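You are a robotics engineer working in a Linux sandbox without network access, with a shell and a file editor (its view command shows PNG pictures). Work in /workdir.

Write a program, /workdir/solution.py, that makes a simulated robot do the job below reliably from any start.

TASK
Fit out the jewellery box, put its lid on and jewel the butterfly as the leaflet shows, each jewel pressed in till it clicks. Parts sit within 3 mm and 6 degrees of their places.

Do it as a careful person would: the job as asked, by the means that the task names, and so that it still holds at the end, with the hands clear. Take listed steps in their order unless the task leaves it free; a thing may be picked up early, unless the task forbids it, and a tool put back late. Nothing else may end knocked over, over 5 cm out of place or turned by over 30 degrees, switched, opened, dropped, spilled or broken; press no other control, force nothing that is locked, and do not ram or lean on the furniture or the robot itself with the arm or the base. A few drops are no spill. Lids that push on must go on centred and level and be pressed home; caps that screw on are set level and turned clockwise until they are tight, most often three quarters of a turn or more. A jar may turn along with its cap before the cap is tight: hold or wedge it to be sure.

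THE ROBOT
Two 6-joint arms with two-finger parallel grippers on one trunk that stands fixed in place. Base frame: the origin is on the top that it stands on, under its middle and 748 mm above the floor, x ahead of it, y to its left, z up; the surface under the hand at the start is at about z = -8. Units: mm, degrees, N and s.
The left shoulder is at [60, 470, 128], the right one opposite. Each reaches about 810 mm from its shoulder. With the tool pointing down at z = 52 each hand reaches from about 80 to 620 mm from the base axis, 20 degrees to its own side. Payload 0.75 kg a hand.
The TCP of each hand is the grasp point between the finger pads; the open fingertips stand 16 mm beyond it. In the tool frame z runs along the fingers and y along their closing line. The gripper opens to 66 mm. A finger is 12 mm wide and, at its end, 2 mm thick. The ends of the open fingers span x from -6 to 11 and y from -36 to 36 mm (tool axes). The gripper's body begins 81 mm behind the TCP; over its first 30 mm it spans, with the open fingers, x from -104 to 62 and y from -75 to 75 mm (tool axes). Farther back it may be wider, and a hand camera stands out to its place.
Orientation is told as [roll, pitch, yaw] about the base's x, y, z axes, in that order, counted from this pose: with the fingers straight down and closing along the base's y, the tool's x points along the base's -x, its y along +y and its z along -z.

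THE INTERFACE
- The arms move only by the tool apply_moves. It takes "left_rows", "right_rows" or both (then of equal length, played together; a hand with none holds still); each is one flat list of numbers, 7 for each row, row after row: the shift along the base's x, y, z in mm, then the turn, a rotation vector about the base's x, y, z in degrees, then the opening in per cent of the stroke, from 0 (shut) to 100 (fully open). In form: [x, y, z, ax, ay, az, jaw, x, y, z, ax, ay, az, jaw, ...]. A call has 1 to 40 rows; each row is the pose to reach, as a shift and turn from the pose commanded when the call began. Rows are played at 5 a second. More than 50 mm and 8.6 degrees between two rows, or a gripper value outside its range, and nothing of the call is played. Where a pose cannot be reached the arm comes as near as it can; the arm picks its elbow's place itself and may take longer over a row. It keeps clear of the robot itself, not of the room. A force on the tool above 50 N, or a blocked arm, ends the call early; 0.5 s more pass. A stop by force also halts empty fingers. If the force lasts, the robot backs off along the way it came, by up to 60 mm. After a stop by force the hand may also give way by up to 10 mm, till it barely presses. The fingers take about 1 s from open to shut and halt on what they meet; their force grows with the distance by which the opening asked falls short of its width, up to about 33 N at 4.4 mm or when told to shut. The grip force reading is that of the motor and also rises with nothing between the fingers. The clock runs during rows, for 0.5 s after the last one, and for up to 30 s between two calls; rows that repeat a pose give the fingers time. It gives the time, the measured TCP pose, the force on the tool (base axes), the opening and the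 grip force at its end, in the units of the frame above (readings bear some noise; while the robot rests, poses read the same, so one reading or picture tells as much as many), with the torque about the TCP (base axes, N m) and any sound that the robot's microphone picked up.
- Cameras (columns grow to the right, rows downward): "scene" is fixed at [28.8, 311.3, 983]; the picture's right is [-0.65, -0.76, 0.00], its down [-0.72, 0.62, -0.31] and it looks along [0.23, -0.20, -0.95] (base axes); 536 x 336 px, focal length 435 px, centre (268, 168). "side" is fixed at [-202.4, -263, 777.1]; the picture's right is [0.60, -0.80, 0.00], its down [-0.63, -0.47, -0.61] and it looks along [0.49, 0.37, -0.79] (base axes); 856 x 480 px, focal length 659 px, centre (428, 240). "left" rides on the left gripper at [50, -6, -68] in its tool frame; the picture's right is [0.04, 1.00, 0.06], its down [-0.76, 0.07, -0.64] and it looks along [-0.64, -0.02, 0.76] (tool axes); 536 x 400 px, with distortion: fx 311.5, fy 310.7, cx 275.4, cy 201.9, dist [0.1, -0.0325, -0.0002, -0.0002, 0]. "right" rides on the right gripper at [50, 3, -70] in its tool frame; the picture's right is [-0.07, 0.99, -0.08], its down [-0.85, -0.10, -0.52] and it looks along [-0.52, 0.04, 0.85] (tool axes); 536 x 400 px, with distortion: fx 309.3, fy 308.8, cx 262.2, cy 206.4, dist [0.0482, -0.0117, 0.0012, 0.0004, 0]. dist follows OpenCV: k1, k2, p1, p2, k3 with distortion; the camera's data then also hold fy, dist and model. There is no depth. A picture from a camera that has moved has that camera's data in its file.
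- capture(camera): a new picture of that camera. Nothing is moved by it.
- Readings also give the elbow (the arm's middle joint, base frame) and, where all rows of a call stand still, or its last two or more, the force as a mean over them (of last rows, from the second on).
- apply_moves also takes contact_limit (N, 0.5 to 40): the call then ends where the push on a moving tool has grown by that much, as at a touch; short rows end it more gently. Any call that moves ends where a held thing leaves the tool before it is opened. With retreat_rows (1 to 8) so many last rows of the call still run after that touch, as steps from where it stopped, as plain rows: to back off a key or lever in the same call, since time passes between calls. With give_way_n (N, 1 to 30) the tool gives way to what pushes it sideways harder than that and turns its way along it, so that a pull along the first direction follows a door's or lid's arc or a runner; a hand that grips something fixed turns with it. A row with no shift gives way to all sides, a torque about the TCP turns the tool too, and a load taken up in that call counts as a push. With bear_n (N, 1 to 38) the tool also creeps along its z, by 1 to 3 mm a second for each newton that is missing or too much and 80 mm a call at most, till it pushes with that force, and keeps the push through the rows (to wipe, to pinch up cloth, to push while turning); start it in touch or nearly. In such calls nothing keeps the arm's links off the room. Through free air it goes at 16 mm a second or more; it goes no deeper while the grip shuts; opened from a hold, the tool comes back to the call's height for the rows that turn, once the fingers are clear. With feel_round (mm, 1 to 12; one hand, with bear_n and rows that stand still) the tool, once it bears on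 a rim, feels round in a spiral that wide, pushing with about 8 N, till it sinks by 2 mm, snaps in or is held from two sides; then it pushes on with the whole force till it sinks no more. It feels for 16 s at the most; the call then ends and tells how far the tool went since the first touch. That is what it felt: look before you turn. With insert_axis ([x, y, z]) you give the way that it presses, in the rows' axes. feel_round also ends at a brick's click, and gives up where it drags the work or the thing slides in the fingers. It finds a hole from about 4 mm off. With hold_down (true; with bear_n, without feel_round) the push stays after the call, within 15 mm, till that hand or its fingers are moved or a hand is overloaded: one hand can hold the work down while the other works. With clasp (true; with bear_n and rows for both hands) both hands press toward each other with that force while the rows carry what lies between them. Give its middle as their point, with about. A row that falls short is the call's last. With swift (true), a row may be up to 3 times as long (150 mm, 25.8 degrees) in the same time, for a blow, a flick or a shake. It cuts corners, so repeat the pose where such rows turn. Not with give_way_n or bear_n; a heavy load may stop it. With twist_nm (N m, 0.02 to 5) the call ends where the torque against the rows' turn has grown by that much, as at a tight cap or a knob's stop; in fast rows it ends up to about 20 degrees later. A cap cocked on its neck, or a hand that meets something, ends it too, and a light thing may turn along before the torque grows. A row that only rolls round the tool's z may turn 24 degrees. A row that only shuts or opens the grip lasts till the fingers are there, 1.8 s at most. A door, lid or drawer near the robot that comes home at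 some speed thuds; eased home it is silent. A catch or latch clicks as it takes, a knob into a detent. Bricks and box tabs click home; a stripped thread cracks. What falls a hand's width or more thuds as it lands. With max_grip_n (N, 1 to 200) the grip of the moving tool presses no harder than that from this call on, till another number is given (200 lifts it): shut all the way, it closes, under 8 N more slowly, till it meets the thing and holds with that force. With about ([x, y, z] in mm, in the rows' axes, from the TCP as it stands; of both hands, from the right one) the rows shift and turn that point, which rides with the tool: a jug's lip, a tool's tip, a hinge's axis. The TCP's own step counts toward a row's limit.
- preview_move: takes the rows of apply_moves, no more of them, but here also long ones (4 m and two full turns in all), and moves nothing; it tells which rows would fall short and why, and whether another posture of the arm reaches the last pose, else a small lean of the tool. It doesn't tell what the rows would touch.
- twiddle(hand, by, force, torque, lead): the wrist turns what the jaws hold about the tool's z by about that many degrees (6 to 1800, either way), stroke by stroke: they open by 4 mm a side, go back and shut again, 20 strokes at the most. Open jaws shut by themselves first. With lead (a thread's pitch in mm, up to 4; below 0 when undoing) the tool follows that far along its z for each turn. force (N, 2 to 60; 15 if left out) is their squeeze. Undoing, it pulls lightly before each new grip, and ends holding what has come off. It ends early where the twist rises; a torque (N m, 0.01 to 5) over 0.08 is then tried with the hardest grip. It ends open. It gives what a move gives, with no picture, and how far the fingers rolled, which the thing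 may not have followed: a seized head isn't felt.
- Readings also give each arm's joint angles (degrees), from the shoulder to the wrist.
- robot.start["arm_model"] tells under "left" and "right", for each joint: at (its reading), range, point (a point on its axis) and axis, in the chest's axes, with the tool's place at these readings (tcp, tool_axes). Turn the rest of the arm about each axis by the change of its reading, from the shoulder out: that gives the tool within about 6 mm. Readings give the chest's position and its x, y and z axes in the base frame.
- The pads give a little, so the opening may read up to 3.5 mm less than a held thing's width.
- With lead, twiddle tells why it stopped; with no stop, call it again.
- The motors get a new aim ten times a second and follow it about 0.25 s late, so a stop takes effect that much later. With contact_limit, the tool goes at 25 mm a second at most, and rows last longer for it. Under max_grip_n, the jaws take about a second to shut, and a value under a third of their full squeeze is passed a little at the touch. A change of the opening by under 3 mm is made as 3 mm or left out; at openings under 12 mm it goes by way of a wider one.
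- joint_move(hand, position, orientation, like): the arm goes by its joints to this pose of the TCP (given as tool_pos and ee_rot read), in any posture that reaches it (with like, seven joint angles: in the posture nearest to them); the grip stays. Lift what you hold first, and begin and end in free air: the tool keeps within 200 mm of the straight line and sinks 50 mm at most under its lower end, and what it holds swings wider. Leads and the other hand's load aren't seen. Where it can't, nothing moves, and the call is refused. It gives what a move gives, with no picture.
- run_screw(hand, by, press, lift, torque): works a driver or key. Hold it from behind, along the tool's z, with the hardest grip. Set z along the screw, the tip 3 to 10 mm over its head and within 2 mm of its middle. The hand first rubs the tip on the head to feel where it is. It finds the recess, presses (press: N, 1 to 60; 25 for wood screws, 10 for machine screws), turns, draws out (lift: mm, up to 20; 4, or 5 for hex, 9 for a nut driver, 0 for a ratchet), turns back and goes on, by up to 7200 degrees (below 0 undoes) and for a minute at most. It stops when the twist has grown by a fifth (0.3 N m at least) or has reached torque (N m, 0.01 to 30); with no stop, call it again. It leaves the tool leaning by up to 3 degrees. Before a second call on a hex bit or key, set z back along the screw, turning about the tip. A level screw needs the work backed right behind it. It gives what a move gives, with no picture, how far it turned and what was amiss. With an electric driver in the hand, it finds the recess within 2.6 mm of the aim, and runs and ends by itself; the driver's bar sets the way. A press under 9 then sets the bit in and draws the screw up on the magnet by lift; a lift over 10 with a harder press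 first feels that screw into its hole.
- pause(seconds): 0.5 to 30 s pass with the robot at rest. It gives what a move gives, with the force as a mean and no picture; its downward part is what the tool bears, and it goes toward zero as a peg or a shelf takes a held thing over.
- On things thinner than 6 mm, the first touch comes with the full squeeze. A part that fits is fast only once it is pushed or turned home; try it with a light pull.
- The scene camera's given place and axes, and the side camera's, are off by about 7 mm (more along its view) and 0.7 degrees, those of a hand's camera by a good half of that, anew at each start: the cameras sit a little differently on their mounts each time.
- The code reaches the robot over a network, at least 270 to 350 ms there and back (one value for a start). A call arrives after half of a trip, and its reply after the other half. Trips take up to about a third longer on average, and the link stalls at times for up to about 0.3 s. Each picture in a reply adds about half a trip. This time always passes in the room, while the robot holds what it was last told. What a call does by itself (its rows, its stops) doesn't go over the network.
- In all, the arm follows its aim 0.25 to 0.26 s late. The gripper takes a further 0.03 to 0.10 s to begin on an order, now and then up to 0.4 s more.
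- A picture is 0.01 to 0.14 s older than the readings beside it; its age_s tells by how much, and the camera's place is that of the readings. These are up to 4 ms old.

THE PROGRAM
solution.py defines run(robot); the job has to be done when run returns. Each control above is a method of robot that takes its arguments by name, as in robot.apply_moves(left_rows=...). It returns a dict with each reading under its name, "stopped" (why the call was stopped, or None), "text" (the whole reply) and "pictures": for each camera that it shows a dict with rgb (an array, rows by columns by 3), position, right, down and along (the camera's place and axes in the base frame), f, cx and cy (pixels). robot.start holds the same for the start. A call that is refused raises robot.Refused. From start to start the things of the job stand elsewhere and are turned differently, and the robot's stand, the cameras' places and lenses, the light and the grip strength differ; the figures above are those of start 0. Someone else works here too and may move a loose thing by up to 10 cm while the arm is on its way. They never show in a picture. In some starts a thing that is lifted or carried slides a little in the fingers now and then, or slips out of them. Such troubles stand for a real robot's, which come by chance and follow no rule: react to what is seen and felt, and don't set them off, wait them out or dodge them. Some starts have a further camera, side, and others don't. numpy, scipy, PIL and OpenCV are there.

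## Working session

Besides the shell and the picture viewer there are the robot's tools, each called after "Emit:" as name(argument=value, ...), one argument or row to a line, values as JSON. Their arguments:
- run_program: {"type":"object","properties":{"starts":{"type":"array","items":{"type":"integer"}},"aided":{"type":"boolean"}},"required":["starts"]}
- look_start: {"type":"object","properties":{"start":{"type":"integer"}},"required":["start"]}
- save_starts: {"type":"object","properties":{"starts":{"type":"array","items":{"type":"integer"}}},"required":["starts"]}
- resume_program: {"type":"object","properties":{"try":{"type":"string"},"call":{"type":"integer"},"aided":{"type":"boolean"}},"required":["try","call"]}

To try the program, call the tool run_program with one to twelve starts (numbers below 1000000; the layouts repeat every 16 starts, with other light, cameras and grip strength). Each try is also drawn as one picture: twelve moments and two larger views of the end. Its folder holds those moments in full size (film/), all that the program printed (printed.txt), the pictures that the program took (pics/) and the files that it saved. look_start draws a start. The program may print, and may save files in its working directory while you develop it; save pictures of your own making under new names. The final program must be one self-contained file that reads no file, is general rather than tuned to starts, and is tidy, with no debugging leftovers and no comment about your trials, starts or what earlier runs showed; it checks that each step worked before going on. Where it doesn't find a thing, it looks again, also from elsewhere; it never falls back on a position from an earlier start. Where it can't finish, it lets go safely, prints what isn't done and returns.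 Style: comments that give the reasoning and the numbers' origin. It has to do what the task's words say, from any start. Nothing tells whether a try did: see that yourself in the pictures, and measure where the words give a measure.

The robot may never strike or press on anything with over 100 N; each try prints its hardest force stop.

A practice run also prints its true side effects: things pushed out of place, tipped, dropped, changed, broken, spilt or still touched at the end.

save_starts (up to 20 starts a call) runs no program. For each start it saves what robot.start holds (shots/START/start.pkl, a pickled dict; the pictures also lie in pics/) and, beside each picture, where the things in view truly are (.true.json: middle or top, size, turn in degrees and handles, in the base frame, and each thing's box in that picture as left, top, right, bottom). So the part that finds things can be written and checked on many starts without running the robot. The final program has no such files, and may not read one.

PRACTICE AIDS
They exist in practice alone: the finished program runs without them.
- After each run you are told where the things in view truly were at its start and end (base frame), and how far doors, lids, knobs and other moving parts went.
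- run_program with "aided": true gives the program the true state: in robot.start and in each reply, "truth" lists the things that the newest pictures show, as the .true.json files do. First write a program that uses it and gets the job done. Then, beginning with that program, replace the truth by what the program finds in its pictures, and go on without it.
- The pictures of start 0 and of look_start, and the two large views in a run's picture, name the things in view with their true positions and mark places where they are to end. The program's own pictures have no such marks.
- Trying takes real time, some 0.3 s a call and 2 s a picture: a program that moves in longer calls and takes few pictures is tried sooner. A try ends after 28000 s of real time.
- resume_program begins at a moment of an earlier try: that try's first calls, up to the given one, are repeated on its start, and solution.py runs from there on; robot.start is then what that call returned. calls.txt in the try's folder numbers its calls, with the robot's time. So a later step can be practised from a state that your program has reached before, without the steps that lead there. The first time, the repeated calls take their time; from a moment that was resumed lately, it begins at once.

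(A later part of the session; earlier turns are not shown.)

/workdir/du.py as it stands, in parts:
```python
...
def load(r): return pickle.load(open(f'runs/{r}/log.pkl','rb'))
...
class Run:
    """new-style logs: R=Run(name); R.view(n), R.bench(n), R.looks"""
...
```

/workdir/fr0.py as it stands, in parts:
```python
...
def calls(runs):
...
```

```bash
cd /workdir && cat src/70_plan* src/80_fit*; cat dev_log.py dev_run.py build.py ed.py
```

```text
# ---------------------------------------------------------------------------------------------
# Choosing hand and grip. Costs are in points; setting a part down to take it anew costs REGRASP.
# ---------------------------------------------------------------------------------------------

REGRASP = 30.0
Station = namedtuple("Station", "cost pose opening")       # a part's pose, and how far the fingers open there


class Planner(Stock):
    """Finds the cheapest way for a part to its seat: at once, or by way of the table."""

    def strain(self, arm, T):
        """The cost of an awkward posture."""
        lean, slant = angle_between(T[:3, 2], -Z), abs(90 - angle_between(T[:3, 1], Z))
        margin = arm.margin(shifted(T, Z * 20)) if lean < 46 and slant < 30 else -1
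        return 0.25 * lean + 0.4 * slant + 1.5 * max(12 - margin, 0) if margin > 0 else np.inf

    def best_station(self, arm, part, grasp, options, limit=np.inf):
        """Of some (cost, pose) for a part, that where the hand has the easiest posture and the most room."""
        best = Station(np.inf, None, None)
        for cost, T in sorted(((cost + self.strain(arm, T @ grasp.pose), T) for cost, T in options if cost < limit),
                              key=lambda option: option[0]):
            for slack, fine in ((5, 0), (2.5, 4)):
                if cost + fine < min(best.cost, limit):
                    gaps = self.hand_gaps(T @ grasp.pose, grasp.width + 2 * slack, part)
                    total = cost + fine + 0.6 * ((6 - gaps).clip(0) ** 2).sum()
                    if total < best.cost and gaps.min() > -2:
                        best = Station(total, T, grasp.width + 2 * slack)
        return best

    def at_seat(self, arm, part, grasp):
        seats = part.alike(shifted(part.host.pose @ part.seat, Z * part.drop))
        return self.best_station(arm, part, grasp, [(0, T) for T in seats if abs(grasp.lean) <= part.most_lean])

    def at_table(self, arm, part, grasp, spot, limit=np.inf):
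        """The best way to set a part down at a spot, as nearly upright as the grip allows."""
        options = []
        for lean in range(-45, 46, 5):
            R = hand_turn(0, Y * lean) @ grasp.pose[:3, :3].T
            cost = REGRASP * (1 + part.turns_left(angle_between(R[:, 2], Z)))
            place = (*spot, self.table - (part.hull @ R[2]).min())
            for T in [pose(place, rot_z(yaw) @ R) for yaw in range(0, 360, 20) if cost < limit]:
                outline = np.vstack([part.hull * share for share in (0.25, 0.5, 0.75, 1)])
                options.append((cost + ((12 - self.gaps(apply(T, outline), part)).clip(0) ** 2).sum(), T))
        return self.best_station(arm, part, grasp, options, limit)

    def free_spot(self, arm, part):
        """A clear place on the table that both this hand and the one nearer to the seat can reach."""
        seat = (part.host.pose @ part.seat)[:3, 3]
        places = grid(range(130, 400, 10), range(-400, 660, 10), [self.table + 8])
        room = np.min([norm(places) - TRUNK_RADIUS] + [thing.distances(places).min(1) for thing in self.placed(part)], 0)
        cost = 0.03 * (norm(part.hull[:, :2]).max() + 50 - room).clip(0) ** 2 + 0.03 * norm(places - part.pose[:3, 3])
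        for user in (arm, self.nearer_arm(seat)):
            # With the fingers straight down an arm reaches from 170 to 585 mm.
            cost += 0.01 * (np.abs(norm((places - user.shoulder)[:, :2]) - 380) - 140).clip(0) ** 2
        return places[cost.argmin(), :2]

    def plan(self, part):
        """The hand, the grip and the station for picking a part up."""
        grasps = part.grasps()
        seatings = {(arm, grasp): self.at_seat(arm, part, grasp).cost for arm in self.arms for grasp in grasps}
        easiest = min(seatings.values())
        if easiest == np.inf:
            raise Trouble(f"no hand reaches the seat of the {part.name}")
        best, choice = np.inf, None
        for arm in self.arms:
            spot = self.free_spot(arm, part)
            for grasp in sorted(grasps, key=lambda grasp: abs(grasp.lean)):
                start = self.best_station(arm, part, grasp, [(grasp.cost, T) for T in part.alike(part.pose)], best)
                if start.cost < best:
                    onward = seatings[arm, grasp] - easiest
                    onward = min(onward, self.at_table(arm, part, grasp, spot, min(onward, best - start.cost)).cost)
                    if start.cost + onward < best:
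                        best, choice = start.cost + onward, (arm, grasp, start, onward == seatings[arm, grasp] - easiest)
        if not choice:
            raise Trouble(f"no hand can get at the {part.name}")
        return choice

# ---------------------------------------------------------------------------------------------
# The job.
# ---------------------------------------------------------------------------------------------

# Where a part does not go in, it is tried again as before, and then a little to each side (mm).
NUDGES = np.vstack([np.zeros((2, 3)), ring(1.2, 4)[[0, 2, 1, 3]], ring(2.2, 6)])


class Fitter(Planner):
    """Picks the parts up, carries them and seats them."""

    def pick(self, arm, part, grasp, opening):
        def goal(back=0.0):
            return shifted(part.pose @ grasp.pose, up * back)

        # The way down lies in the plane of the fingers, so that neither brushes the part.
        across = (part.pose @ grasp.pose)[:3, 1]
        up = unit(Z - across * across[2])
        self.travel(arm, self.lifted(arm, goal(40)))
        arm.jaws(opening)
        for back, doubt in ((40, 3), (22, 1)):
            arm.glide(goal(back), step=20)
            if not part.track([arm.look()], doubt):
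                raise Trouble(f"the {part.name} is no longer where it was")
        arm.settle(goal(18), 1.0)
        arm.glide(goal(), step=4, learn=False)
        arm.lower(goal(), 1.5)
        if arm.over(goal()) > 2.5:
            raise Trouble(f"the fingers met something on their way to the {part.name}")
        # The jaws centre and align the part; along their faces it stays as it is.
        off = pose_twist(inverse(arm.tool()) @ goal()) * (1, 0, 1, 0, 1, 0)
        arm.jaws(0)
        if not 0.45 * grasp.width < arm.gap < grasp.width + 2:
            arm.jaws(opening)
            raise Trouble(f"the fingers missed the {part.name}")
        arm.load, arm.grasp, arm.hold = part, grasp, twist_pose(off) @ inverse(grasp.pose)
        part.pressed = part.jammed = False
        arm.glide(shifted(arm.tool(), Z * 35), step=6)
        self.check_hold(arm, arm.look())

    def check_hold(self, arm, view):
        """See how the load sits in the fingers; it may have slid. False if that cannot be made out."""
        part = arm.load
        if arm.gap < 0.3 * arm.grasp.width:
            raise Trouble(f"the {part.name} has slipped out")
        fit = best_fit([part.in_hand(view, inverse(arm.hold) @ pose(TIP - 4 * Z))], 0.62)
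        if fit:
            part.pose, arm.hold = fit.pose, inverse(arm.tool()) @ fit.pose
        return bool(fit)

    def let_go(self, arm, opening):
        arm.load.pose = arm.tool() @ arm.hold
        arm.load = None
        arm.jaws(opening)
        arm.glide(self.lifted(arm, arm.tool()))

    def set_down(self, arm):
        part = arm.load
        station = self.at_table(arm, part, arm.grasp, self.free_spot(arm, part))
        if station.pose is None:
            raise Trouble(f"there is no room to set the {part.name} down")
        self.travel(arm, shifted(station.pose @ inverse(arm.hold), Z * 25))
        self.check_hold(arm, arm.look())
        T = station.pose @ inverse(arm.hold)
        arm.glide(shifted(T, Z * 6), step=6)
        arm.lower(T, min(self.table + 2 - apply(T, TIP)[2], -4))
        if part in self.dividers:
            arm.bear(10)             # in case it has swivelled in the fingers, this stands it on its whole edge
        arm.bear(0)
        self.let_go(arm, station.opening)

    def press(self, arm, part):
        """Push harder step by step, up to the part's force or a step beyond its click."""
        for force in np.arange(8, part.press + 1, 4):
            clicked = arm.clicks
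            arm.bear(force)
            if clicked or force + 4 > part.press or arm.push > 42:       # the robot would stop at a reading of 50 N
                arm.bear(0)
                break

    def seat(self, arm):
        def goal(stage, nudge=(0, 0, 0)):
            return host.pose @ seat @ shifted(stage, nudge) @ inverse(arm.hold)

        def aim(height, doubt):
            self.travel(arm, goal(part.way_in[0][0], Z * height))
            view = arm.look()
            known = self.check_hold(arm, view)
            # The lid fills the picture, so it goes by the last sight of the box and by touch.
            if part is not self.lid and not host.track([view.without([part])], doubt) and doubt > 1:
                host.lost = True
                raise Trouble(f"the {host.name} is no longer where it was")
            return known

        part, host = arm.load, arm.load.host
        station = self.at_seat(arm, part, arm.grasp)
        if station.pose is None:
            raise Trouble(f"the seat of the {part.name} is out of reach")
        seat = inverse(host.pose) @ shifted(station.pose, -Z * part.drop)
        for tries, nudge in enumerate(NUDGES):
            if not any([aim(45, 3), aim(6, 1)]) and tries:
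                raise Trouble(f"the {part.name} has shifted in the fingers")
            way = [[goal(stage, nudge) for stage in stretch] for stretch in part.way_in]
            end = shifted(way[-1][-1], Z * (part.drop - part.way_in[-1][-1][2, 3]))
            arm.glide(way[0][0], step=3)
            arm.settle(way[0][0])
            arm.clicks = 0
            for stretch in way:
                arm.glide(*stretch, step=1.7, learn=False)
                if arm.over(stretch[-1]) > 6:
                    break
            else:
                arm.lower(end, 1 if part.drop else -5)
            if -4.5 < arm.over(end) < part.guided:
                if not part.drop:
                    self.press(arm, part)
                    part.pressed = arm.clicks > 0 or part not in self.jewels
                return self.let_go(arm, station.opening)
            arm.glide(shifted(arm.tool(), Z * (8 - arm.over(way[0][0]))), step=4)
        host.lost = True
        raise Trouble(f"the {part.name} does not go in")

    def push_home(self, part):
        """Press on top of a part in its seat with the tips of the shut fingers, and feel whether it is down."""
        def goal(height=0.0):
            return shifted(host.pose @ place, Z * height)

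        host, arm, top = part.host, self.nearer_arm(part.pose[:3, 3]), Grasp(Z * part.hull[:, 2].max(), 90, 0, -5)
        turns = [(0, host.pose @ part.seat @ pose(R=rot_z(yaw))) for yaw in range(0, 360, 36)]
        station = self.best_station(arm, part, top, turns)
        if station.pose is None:
            raise Trouble(f"the {part.name} is out of reach")
        place = inverse(host.pose) @ station.pose @ top.pose
        self.travel(arm, self.lifted(arm, goal()))
        arm.jaws(0)
        arm.glide(goal(30), step=20)
        if not host.track([arm.look().without([part])], 3):
            raise Trouble(f"the {host.name} is no longer where it was")
        arm.glide(goal(9), step=4)
        arm.settle(goal(9), 1.0)
        arm.clicks = 0
        arm.lower(goal())
        self.press(arm, part)
        part.pressed, part.jammed = True, arm.over(goal()) > 4 and not arm.clicks
        arm.glide(self.lifted(arm, arm.tool()))

    def carry(self, part):
        """Take a part to its seat, or else to a place on the table from which that can be done."""
        arm, grasp, start, direct = self.plan(part)
        part.pose = start.pose
        self.pick(arm, part, grasp, start.opening)
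        if not direct:
            return self.set_down(arm)
        try:
            self.seat(arm)
        except Trouble as trouble:
            if part is self.lid or not part.host.lost:
                raise
            print(f"{trouble}; looking again")
            self.locate(part.host, arm)
            self.seat(arm)

    def recover(self):
        """After a mishap: get the hand empty and clear."""
        arm = self.working
        if arm.load and arm.gap < 0.3 * arm.grasp.width:
            arm.load.pose = arm.tool() @ arm.hold
            arm.load.lost, arm.load = True, None
        self.travel(arm, self.lifted(arm, arm.tool()))
        if arm.load:
            self.set_down(arm)

    def fit(self, kind, host, seat):
        """Bring a part of this kind to its seat. True once it is seen there, pressed home."""
        troubles = 0
        for _ in range(14):
            try:
                if troubles:
                    self.recover()
                if host.lost:
                    self.locate(host, self.nearer_arm(host.pose[:3, 3]))
                part = self.fetch(kind, host, seat)
                if host.lost:
                    continue
                if part.jammed or (np.abs(part.off_seat()) > part.leeway).any():
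                    self.carry(part)
                elif not part.pressed:
                    self.push_home(part)
                else:
                    host.guests.append(part)
                    return True
            except (Trouble, self.robot.Refused) as trouble:
                print(f"{trouble}; looking again")
                troubles += 1
                if troubles > 5:
                    break
        return False

    def steps(self):
        """(kind, host, seat) in the leaflet's order. The pad goes in the middle cell on the clasp's side."""
        standing = FLOOR + DIVIDER_TOP
        steps = [("long divider", self.box, pose(Z * standing))]
        steps += [("short divider", self.box, pose((x, 0, standing), rot_z(90))) for x in (SLOT_X, -SLOT_X)]
        steps += [("ring pad", self.box, pose((0, -(INNER_Y + DIVIDER_HALF) / 2, FLOOR + PAD_HALVES[2]))),
                  ("lid", self.box, pose(Z * LID_ON_BOX))]
        return steps + [(kind, self.lid, pose(hole + Z * BEZEL))
                        for kind, pair in zip(JEWELS, LID_HOLES.reshape(-1, 2, 3)) for hole in pair]

    def prepare(self, kind):
        """Look at what the step for this kind of part goes by."""
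        if self.box.pose is None:
            self.calibrate()
            self.find_clasp()
        if kind in self.lid.kinds:
            self.box.lost = True
        if not self.jewels or (self.lid.done and not self.lid.guests):
            self.take_stock()

    def withdraw(self):
        """Get the hands empty and out of the way."""
        for _ in range(3):
            try:
                if self.working:
                    self.recover()
                return self.park()
            except (Trouble, self.robot.Refused) as trouble:
                print(trouble)


def run(robot):
    fitter = Fitter(robot)
    steps = fitter.steps()
    try:
        while steps:
            fitter.prepare(steps[0][0])
            if not fitter.fit(*steps[0]):
                break
            steps.pop(0)
    except (Trouble, robot.Refused) as trouble:
        print(trouble)
    fitter.withdraw()
    print("Not fitted: " + ", ".join(kind for kind, _, _ in steps) if steps else "All parts are fitted.")
import pickle, time, traceback, zlib, base64, io, sys
np.set_printoptions(precision=1, suppress=True, linewidth=200)
LOG, MARKS, NOTES = [], {}, []
class Spy:
    def __init__(s, robot):
        s.r = robot; s.start = robot.start; s.Refused = robot.Refused; s.truth = robot.start.get('truth'); s.n = 0; s.t = 0
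    def __getattr__(s, k):
        f = getattr(s.r, k)
        def g(**a):
            r = f(**a); s.n += 1; s.t = r.get('time_s', s.t)
            if k == 'capture': s.pic = r['pictures'][a['camera']]; s.truth = r.get('truth')
            else:
                LOG.append(dict(kind=k, n=s.n, args=a, tag=tags(), r={x: y for x, y in r.items() if x not in ('pictures', 'truth')}))
                for x in r['text'].split('\n'):
                    if 'heard' in x: note(x)
                if r['stopped']: note('STOPPED', r['stopped'], tags())
            return r
        return g
def tags():
    f = sys._getframe(2); tag = []
    while f and len(tag) < 7:
        if f.f_code.co_name not in ('wrapped', 'play', 'follow'): tag.append(f.f_code.co_name)
        f = f.f_back
    return tag
def note(*a):
    NOTES.append('%d %.0fs ' % (SPY.n, SPY.t) + ' '.join('%.2f' % x if isinstance(x, float) else str(x) for x in a))
_look = Arm.look
def look(self):
    v = _look(self)
    p = dict(self.robot.pic); p['rgb'] = cv2.imencode('.png', np.asarray(p['rgb']))[1]
    v.n = self.robot.n
    LOG.append(dict(kind='look', n=self.robot.n, h=self.name, pic=p, truth=self.robot.truth, q=v.q, gap=v.gap, pose=v.pose, tag=tags(), state=freeze(BENCH)))
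    return v
Arm.look = look
class Freezer(pickle.Pickler):
    def persistent_id(s, o):
        if isinstance(o, Spy): return 'SPY'
        if isinstance(o, View): return 'NOTHING'
        if isinstance(o, type) and globals().get(o.__name__) is o and o.__module__ == Arm.__module__: return o.__name__
class Thawer(pickle.Unpickler):
    def persistent_load(s, k): return globals().get(k)
def freeze(b):
    f = io.BytesIO(); s, b.sightings = b.sightings, []; Freezer(f).dump(b); b.sightings = s; return f.getvalue()
def mark(b, label=''):
    MARKS[b.robot.n] = freeze(b); note('MARK', label)
def dump(b):
    mark(b, 'end'); pickle.dump(dict(log=LOG, marks=MARKS), open('log.pkl', 'wb')); open('notes.txt', 'w').write('\n'.join(NOTES) + '\n')
def begin(robot):
    global SPY, BENCH
    SPY = Spy(robot)
    if 'RESUME' in globals():
        SPY.n = RESUME[0]; BENCH = Thawer(io.BytesIO(zlib.decompress(base64.b64decode(RESUME[1])))).load()
    else: BENCH = Fitter(SPY)
    return BENCH
def tru(part):
    T = [t for t in SPY.truth or [] if t['name'].endswith(part.name)]
    if not T or part.pose is None: return ''
    t = min(T, key=lambda t: norm(t['centre'] - part.pose[:3, 3]))
    return 'TRUE %s %s y%d t%d' % (t['name'][:9], np.array(t['centre'], int), t['yaw'], t['tilt'])
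def where(p): return 'None' if p.pose is None else '%s y%.0f t%.0f' % (p.pose[:3, 3], heading(p.pose[:3, 0]), tilt(p.pose))
def watch(cls, name, after, before=lambda *a, **k: None):
    f = getattr(cls, name)
    def wrapped(*a, **k):
        m = before(*a, **k); r = f(*a, **k); note(name, *after(r, m, *a, **k)); return r
    setattr(cls, name, wrapped)
_best_fit = best_fit
def best_fit(fits, least):
    global LAST
    f = _best_fit(fits, least); g = f or max(fits, key=lambda f: f.share, default=None)
    LAST = g and '%.2f/%d %s' % (g.share, g.found, g.values[:6]); return f
_trouble = Trouble.__init__
def trouble_init(s, *a): note('TROUBLE', *a); _trouble(s, *a)
Trouble.__init__ = trouble_init
watch(Thing, 'track', lambda r, m, t, v, d: (t.name, d, r or 'FAILED', LAST))
watch(Stock, 'find_clasp', lambda r, m, b: (np.array([b.box.clasp_votes(v) * 10 for t, v, _ in b.sightings if t is b.box]),))
watch(Part, 'in_box', lambda r, m, *a: (LAST,))
watch(Arm, 'lower', lambda r, m, a, T, *_: ('from', m, 'to', (apply(a.tool(), TIP) - apply(T, TIP)) @ rot_z(heading(T[:3, 0])), 'push', a.push), lambda a, T, *_: (apply(a.tool(), TIP) - apply(T, TIP)) @ rot_z(heading(T[:3, 0])))
watch(Stock, 'inspect', lambda r, m, b, p, a: (a.name, r or 'FAILED', [k[:9] for k in p.kinds], where(p), tru(p), 'off %s' % p.off_seat() if p.host and norm(p.off_seat()[:3]) < 30 else ''))
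watch(Stock, 'locate', lambda r, m, b, t, a: (t.name, where(t), tru(t)))
watch(Stock, 'take_stock', lambda r, m, b, *a, **k: ('; '.join('%s %s' % (t.name, 'LOST' if t.lost else where(t)) for t in (b.board, *b.dividers) if not getattr(t, 'done', 0)), ' '.join('%s%d' % (j.pose[:2, 3].astype(int), len(j.kinds)) for j in b.jewels if not j.done)))
watch(Planner, 'plan', lambda r, m, b, p: (r[0].name, 'lean', r[1].lean, 'at', apply(r[1].pose, TIP), 'cost', r[2].cost, 'open', r[2].opening, 'direct' if r[3] else 'VIA TABLE', '%.1fs' % (time.process_time() - m)), lambda *a: time.process_time())
watch(Fitter, 'check_hold', lambda r, m, b, a, v: ('gap', a.gap, LAST, 'slid', (a.hold - inverse(a.grasp.pose))[:3, 3], pose_twist(a.hold @ a.grasp.pose)[3:], tru(a.load)))
watch(Fitter, 'press', lambda r, m, b, a, p: ('push', LOG[-2]['r'][a.name + '_wrist_force'][2], 'off', apply(inverse(p.host.pose @ p.seat), (a.tool() @ a.hold)[:3, 3] if a.load else apply(a.tool(), TIP) - Z * p.hull[:, 2].max()), 'clicks', a.clicks))
watch(Fitter, 'push_home', lambda r, m, b, p: (p.name, 'JAMMED' if p.jammed else 'ok'))
watch(Bench, 'adjust', lambda r, m, b: (r or 'FAILED', len(b.sightings)))
def run(robot):
    b = begin(robot); t0 = time.time()
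    try:
        for k, (kind, host, seat) in enumerate(b.steps()[:globals().get('UPTO', 99)]):
            if k < len(b.box.guests) + len(b.lid.guests): continue
            b.prepare(kind)
            if k == 0: note('table', b.table, b.left.errors, b.right.errors, where(b.box), tru(b.box))
            mark(b); note('=====', k, kind)
            if not b.fit(kind, host, seat): print('FAILED', kind); break
        b.withdraw()
    except Exception: traceback.print_exc(file=sys.stdout)
    print('done', len(b.box.guests) + len(b.lid.guests), 'calls', SPY.n, 'cpu %.0f' % time.process_time())
    dump(b)
import glob,sys
src='\n'.join(open(f).read().rstrip('\n')+'\n' for f in sorted(glob.glob('src/*.py')))
open('sol.py','w').write(src)
extra=''.join('\n\n'+open(f).read() for f in sys.argv[1:])
open('solution.py','w').write(src+extra)
import glob
def sub(f,a,b):
    f=glob.glob('src/%s*'%f)[0] if isinstance(f,int) else f
    s=open(f).read(); assert s.count(a)==1,(f,a,s.count(a)); open(f,'w').write(s.replace(a,b))
def redo(f,name,new,nth=0):
    """replace a whole def/class (by its header text) with new text"""
    f=glob.glob('src/%s*'%f)[0] if isinstance(f,int) else f
    L=open(f).read().split('\n'); i=[k for k,l in enumerate(L) if l.strip().startswith(('def %s('%name,'class %s('%name,'class %s:'%name))][nth]
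    ind=len(L[i])-len(L[i].lstrip()); j=i+1
    while j<len(L) and (not L[j].strip() or len(L[j])-len(L[j].lstrip())>ind): j+=1
    if new:
        while not L[j-1].strip(): j-=1
    open(f,'w').write('\n'.join(L[:i]+(new.strip('\n').split('\n') if new else [])+L[j:]))
```

```bash
cd /workdir && cp -r src src_ctx6 && ls && python3 -c "
import pickle,glob
s=pickle.load(open(glob.glob('shots/*/start.pkl')[0],'rb'))
print(s['arm_model']['left']['range'])
" && cat du.py && ls runs | tail -30; df -h . | tail -1
```

```text
an1.py
an2.py
base0.py
box0.py
build.py
cal0.py
cal1.py
cal2.py
cal3.py
cal4.py
dev_log.py
dev_run.py
du.py
e1.py
e2.py
e3.py
e4.py
ed.py
fing0.py
fr0.py
fr1.py
jw.pkl
kin0.py
lid0.py
lidtex.npy
mkres.py
mont.py
mounts.pkl
pics
recal.py
res.py
runs
shots
sol.py
solution.py
src
src_ctx3
src_ctx4
src_ctx5
src_ctx6
st1.py
st2.py
st3.py
st4.py
start0
t1.py
t10.py
t11.py
t12.py
t13.py
t14.py
t15.py
t2.py
t20.py
t21.py
t22.py
t23.py
t24.py
t25.py
t26.py
t27.py
t28.py
t29.py
t3.py
t30.py
t31.py
t4.py
t5.py
t6.py
t7.py
t8.py
t9.py
t_scan.py
traj.py
truth.py
upto.py
v
wing0.py
x1.py
x2.py
x3.py
x4.py
x5.py
x6.py
x_cal.py
x_help.py
[[-175.0, 175.0], [-104.0, 70.0], [0.0, 0.0], [2.0, 178.0], [-175.0, 175.0], [-105.0, 126.0], [-175.0, 175.0]]
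import pickle,cv2,numpy as np
np.set_printoptions(precision=2,suppress=True,linewidth=200)
def load(r): return pickle.load(open(f'runs/{r}/log.pkl','rb'))
def sheet(ims,cols,out='v/a.png',scale=1,labels=None):
    o=[]
    for i,im in enumerate(ims):
        im=np.ascontiguousarray(np.clip(im,0,255).astype(np.uint8))
        if im.ndim==2: im=np.dstack([im]*3)
        if scale!=1: im=cv2.resize(im,None,fx=scale,fy=scale,interpolation=cv2.INTER_CUBIC if scale>1 else cv2.INTER_AREA)
        im=im.copy(); cv2.putText(im,str(labels[i] if labels is not None else i),(3,14),0,0.45,(255,0,0),1); o.append(im)
    H=max(i.shape[0] for i in o); W=max(i.shape[1] for i in o)
    o=[np.pad(i,((0,H-i.shape[0]),(0,W-i.shape[1]),(0,0))) for i in o]
    while len(o)%cols: o.append(o[0]*0)
    cv2.imwrite(out,np.vstack([np.hstack(o[i:i+cols]) for i in range(0,len(o),cols)])[...,::-1])
class FR:
    def __init__(s,st): s.start=st
def replay(run,start=None):
    """bench + views of a run (final errors)"""
    import sol
    D=load(run); s=int(run.split('start')[1].split('_')[0]) if start is None else start
    b=sol.Bench(FR(pickle.load(open(f'shots/{s%16}/start.pkl','rb')))); st=D['state']; b.table=st['table']
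    for a in b.arms: vars(a).update(st['arms'][a.name])
    for a in b.arms:
        if len(a.errors)==15: a.errors=np.insert(a.errors,9,[0,0,0])
    for t,p in zip(b.things,st['poses']): t.pose=p
    V={}
    for l in D['log']:
        if l['kind']!='look': continue
        p=dict(l['pic']); p['rgb']=cv2.imdecode(p['rgb'],1); v=sol.View(p); v.arm=getattr(b,l['h']); v.q=l['q']; v.gap=l['gap']; v.arm.register(v); v.n=l['n']; v.tag=l['tag']; v.truth=l['truth']; V[v.n]=v
    return b,V,D
def draw(v,items,s=1,r=10):
    from sol import apply,inverse
    im=cv2.resize(v.rgb,None,fx=s,fy=s,interpolation=cv2.INTER_CUBIC)
    for T,edges in items:
        P=edges(apply(inverse(T),v.pose[:3,3]))[0] if callable(edges) else edges
        for u in v.project(apply(T,P)): cv2.circle(im,tuple(np.round(((np.clip(u,-999,999)+.5)*s-.5)*16).astype(int)),r,(255,255,0),-1,cv2.LINE_AA,4)
    return im
def crop(im,v,p,w,s=1):
    u=v.project(np.asarray(p,float)); return cv2.getRectSubPix(np.float32(im),(int(w*s),int(w*s)),tuple(map(float,(u+.5)*s-.5)))
def world(b,D,V=None):
    """truth frame -> my frame, from box and lid; and the truth list"""
    from sol import heading,wrap,pose,rot_z
    tr=[l for l in D['log'] if l['kind']=='scene'][0]; g=lambda s:[t for t in tr['truth'] if s in t['name']]
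    box=g('box')[0]; a=[wrap(heading(b.box.pose[:3,0])-box['yaw'],180)]
    if g('lid'):
        lid=g('lid')[0]; a+=[wrap(heading(b.lid.pose[:3,0])-lid['yaw'])]+[heading(b.lid.pose[:3,3]-b.box.pose[:3,3])-heading(np.subtract(lid['centre'],box['centre']))]*2
    a=np.mean(a); return pose(b.box.pose[:3,3]-rot_z(a)@(*box['centre'][:2],box['foot_top_z'][0]),rot_z(a)),tr['truth'],tr['n']
S16=(17,18,19,20,21,22,25,26,29,30)
import io
def thaw(st):
    import sol
    class U(pickle.Unpickler):
        def persistent_load(s,k): return getattr(sol,k,None)
    return U(io.BytesIO(st)).load()
class Run:
    """new-style logs: R=Run(name); R.view(n), R.bench(n), R.looks"""
    def __init__(s,r):
        s.D=load(r); s.looks={l['n']:l for l in s.D['log'] if l['kind']=='look'}; s.calls={l['n']:l for l in s.D['log']}
    def bench(s,n): return thaw(s.looks[n]['state'] if n in s.looks else s.D['marks'][n])
    def view(s,n,b=None):
        import sol
        l=s.looks[n]; b=b or s.bench(n); p=dict(l['pic']); p['rgb']=cv2.imdecode(p['rgb'],1); v=sol.View(p); v.arm=getattr(b,l['h']); v.q=l['q']; v.gap=l['gap']; v.arm.register(v); v.n=n; v.tag=l['tag']; v.truth=l['truth']; return v
    def between(s,a,b): return [n for n in s.looks if a<=n<=b]
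    def show(s,ns,cols=3,scale=1,over=True):
        ims=[]
        for n in ns:
            b=s.bench(n); v=s.view(n); ims.append(draw(v,[(t.pose,t.edges) for t in (b.box,*b.parts()) if over and t.pose is not None and not(b.lid.done and t in (b.box,b.pad,*b.dividers))],r=6))
        sheet(ims,min(cols,len(ims)),scale=scale,labels=['%d %s'%(n,' '.join(s.looks[n]['tag'][:4])) for n in ns])
016_start26
016_start29
016_start30
017_start32
017_start35
017_start36
017_start39
017_start40
017_start43
018_start32
018_start33
018_start35
018_start36
018_start37
018_start40
018_start43
018_start44
018_start45
018_start47
019_start47
020_start32
020_start33
020_start34
020_start36
020_start38
020_start41
020_start42
020_start46
020_start47
020_start51
/dev/vda        252G  6.1G   76G   8% /
```

```bash
cd /workdir && for s in 33 34 51; do echo == $s; grep -n -B3 -A2 "out of reach" runs/020_start$s/notes.txt | cut -c1-220 | head -30; done; python3 - <<'E'
import du,numpy as np
for s in (33,34,51):
    R=du.Run(f'020_start{s}')
    for n,l in R.calls.items():
        if l['kind']=='apply_moves' and 'out of reach' in l['r']['text']:
            h='left' if 'left_rows' in l['args'] else 'right'
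            print(s,n,l['tag'],h,l['r'][h+'_joint angles'],[x for x in l['r']['text'].split('\n') if 'out of reach' in x][0][:300])
E
```

```text
== 33
127-462 1108s track jewel 1 True 1.00/63 [ 0.1 -0.  -0.1 -0.   0.   0. ]
128-467 1122s lower from [ 0.8 -0.3  0. ] to [ 0.8 -0.3  0. ] push 5.00
129-470 1126s check_hold gap 16.30 0.95/37 [ 0.1  0.1 -0.   0.   0.   0. ] slid [-0.5  0.1 -0.5] [ 0.  -0.1  0. ] TRUE small pin [ 178 -126   42] y132 t180
130:472 1140s TROUBLE the right arm fell short: out of reach
131:473 1141s TROUBLE the right arm fell short: out of reach
132:474 1143s TROUBLE the right arm fell short: out of reach
133:475 1144s TROUBLE the right arm fell short: out of reach
134:476 1145s TROUBLE the right arm fell short: out of reach
135:477 1146s TROUBLE the right arm fell short: out of reach
136:478 1147s TROUBLE the right arm fell short: out of reach
137:479 1149s TROUBLE the right arm fell short: out of reach
138-484 1156s check_hold gap 16.30 0.97/38 [ 0.3  0.  -0.2  0.   0.5  0. ] slid [-0.2  0.1 -0.7] [0.  0.4 0. ] TRUE small pin [152 -41  30] y-166 t100
139-489 1166s lower from [-1.3  0.6  4.3] to [-1.1  0.8 -2.1] push 12.90
140:492 1171s TROUBLE the right arm fell short: out of reach
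141-492 1171s MARK end
== 34
124-408 1053s check_hold gap 2.70 0.96/49 [-0.3  0.1 -0.4  0.   0.3 -0.1] slid [-0.4  0.1 -0. ] [ 0.   0.3 -0.1] TRUE short div [385 276  47] y-119 t1
125-410 1057s check_hold gap 2.70 0.84/43 [ 0.2  0.1 -0.5  0.   0.3  0. ] slid [-0.2  0.2 -0.5] [ 0.1  0.6 -0. ] TRUE short div [230 227 123] y-66 t9
126-410 1057s track box 3 True 0.76/61 [-0.6 -0.1 -0.7 -0.  -0.   3.3]
127:412 1075s TROUBLE the left arm fell short: out of reach
128-418 1092s check_hold gap 2.70 0.92/47 [ 0.4 -0.   0.3  0.   0.8 -0.7] slid [0.3 0.4 0.1] [ 0.1  1.4 -0.7] TRUE short div [345 162  34] y-178 t3
129-423 1102s lower from [0.2 2.3 6.5] to [-0.   2.5  2.5] push 19.60
== 51
242-761 1874s ===== 12 large teal jewel
243-765 1884s inspect right True ['large tea'] [ 232.2 -129.6    5.2] y0 t0 TRUE large tea [ 229 -129    4] y102 t0 
244-765 1884s plan right lean 5 at [-0.1  0.  -1.7] cost 1.25 open 34.00 direct 1.3s
245:766 1888s TROUBLE the right arm fell short: out of reach
246-773 1903s inspect right True ['large tea'] [ 231.9 -130.     5.2] y-0 t0 TRUE large tea [ 229 -129    4] y102 t0 
247-773 1903s plan right lean 5 at [-0.1  0.  -1.7] cost 1.25 open 34.00 direct 1.3s
248:774 1907s TROUBLE the right arm fell short: out of reach
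249-781 1922s inspect right True ['large tea'] [ 231.9 -129.6    5.3] y0 t0 TRUE large tea [ 229 -129    4] y102 t0 
250-781 1922s plan right lean 5 at [-0.1  0.  -1.7] cost 1.25 open 34.00 direct 1.4s
251:782 1926s TROUBLE the right arm fell short: out of reach
252-789 1941s inspect right True ['large tea'] [ 232.  -129.8    5.4] y0 t0 TRUE large tea [ 229 -129    4] y102 t0 
253-789 1941s plan right lean 5 at [-0.1  0.  -1.7] cost 1.25 open 34.00 direct 1.3s
33 472 ['swing', 'travel', 'set_down', 'carry', 'fit', 'run', '<module>'] right [83.6, 50.4, 0.0, 39.8, -18.5, 125.2, 147.2] right hand out of reach, approached as far as the arm can: row 19 (row 19: joint 5 at its end (1 is at the shoulder); short by 4.0 mm and 3.0 degrees)
33 473 ['glide', 'travel', 'recover', 'fit', 'run', '<module>', '_run_code'] right [83.6, 50.3, 0.0, 41.3, -18.2, 125.4, 147.4] right hand out of reach, approached as far as the arm can: row 2 (row 2: joint 5 at its end (1 is at the shoulder); short by 5.0 mm and 0.0 degrees)
33 474 ['glide', 'travel', 'recover', 'fit', 'run', '<module>', '_run_code'] right [83.6, 49.2, 0.0, 42.8, -18.1, 125.3, 147.6] right hand out of reach, approached as far as the arm can: row 2 (row 2: joint 5 at its end (1 is at the shoulder); short by 6.0 mm and 0.0 degrees)
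33 475 ['glide', 'travel', 'recover', 'fit', 'run', '<module>', '_run_code'] right [83.6, 48.7, 0.0, 43.6, -18.0, 125.3, 147.7] right hand out of reach, approached as far as the arm can: row 1 (row 1: joint 5 at its end (1 is at the shoulder); short by 4.0 mm and 1.0 degrees)
33 476 ['glide', 'travel', 'recover', 'fit', 'run', '<module>', '_run_code'] right [83.6, 47.3, 0.0, 45.4, -17.8, 125.2, 148.2] right hand out of reach, approached as far as the arm can: row 2 (row 2: joint 5 at its end (1 is at the shoulder); short by 4.0 mm and 0.0 degrees)
33 477 ['glide', 'travel', 'recover', 'fit', 'run', '<module>', '_run_code'] right [83.5, 46.7, 0.0, 46.1, -17.4, 125.2, 148.4] right hand out of reach, approached as far as the arm can: row 1 (row 1: joint 5 at its end (1 is at the shoulder); short by 4.0 mm and 1.0 degrees)
33 478 ['glide', 'travel', 'recover', 'withdraw', 'run', '<module>', '_run_code'] right [83.5, 46.5, 0.0, 46.4, -17.3, 125.7, 148.5] right hand out of reach, approached as far as the arm can: row 2 (row 2: joint 5 at its end (1 is at the shoulder); short by 3.0 mm and 1.0 degrees)
33 479 ['glide', 'travel', 'recover', 'withdraw', 'run', '<module>', '_run_code'] right [83.5, 46.0, 0.0, 47.0, -17.4, 125.7, 148.5] right hand out of reach, approached as far as the arm can: row 2 (row 2: joint 5 at its end (1 is at the shoulder); short by 3.0 mm and 1.0 degrees)
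33 492 ['glide', 'let_go', 'set_down', 'recover', 'withdraw', 'run', '<module>'] right [83.3, 51.2, 0.0, 45.1, -17.3, 125.4, 155.2] right hand out of reach, approached as far as the arm can: row 8 (row 8: joint 5 at its end (1 is at the shoulder); short by 6.0 mm and 0.0 degrees)
34 412 ['swing', 'travel', 'aim', 'seat', 'carry', 'fit', 'run'] left [60.3, 7.6, 0.0, 98.5, -8.2, 89.6, -175.0] left hand out of reach, approached as far as the arm can: row 39 (row 39: joint 6 at its end (1 is at the shoulder); short by 7.0 mm and 8.0 degrees)
51 766 ['swing', 'travel', 'pick', 'carry', 'fit', 'run', '<module>'] right [52.4, -8.5, 0.0, 129.9, 25.9, 36.2, 175.3] right hand out of reach, approached as far as the arm can: row 2 (row 2: joint 6 at its end (1 is at the shoulder); short by 9.0 mm and 0.0 degrees)
51 774 ['swing', 'travel', 'pick', 'carry', 'fit', 'run', '<module>'] right [51.9, -8.0, 0.0, 128.4, 25.9, 39.7, 175.2] right hand out of reach, approached as far as the arm can: row 3 (row 3: joint 6 at its end (1 is at the shoulder); short by 7.0 mm and 1.0 degrees)
51 782 ['swing', 'travel', 'pick', 'carry', 'fit', 'run', '<module>'] right [52.1, -8.5, 0.0, 129.0, 25.4, 39.9, 175.7] right hand out of reach, approached as far as the arm can: row 3 (row 3: joint 6 at its end (1 is at the shoulder); short by 7.0 mm and 1.0 degrees)
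```

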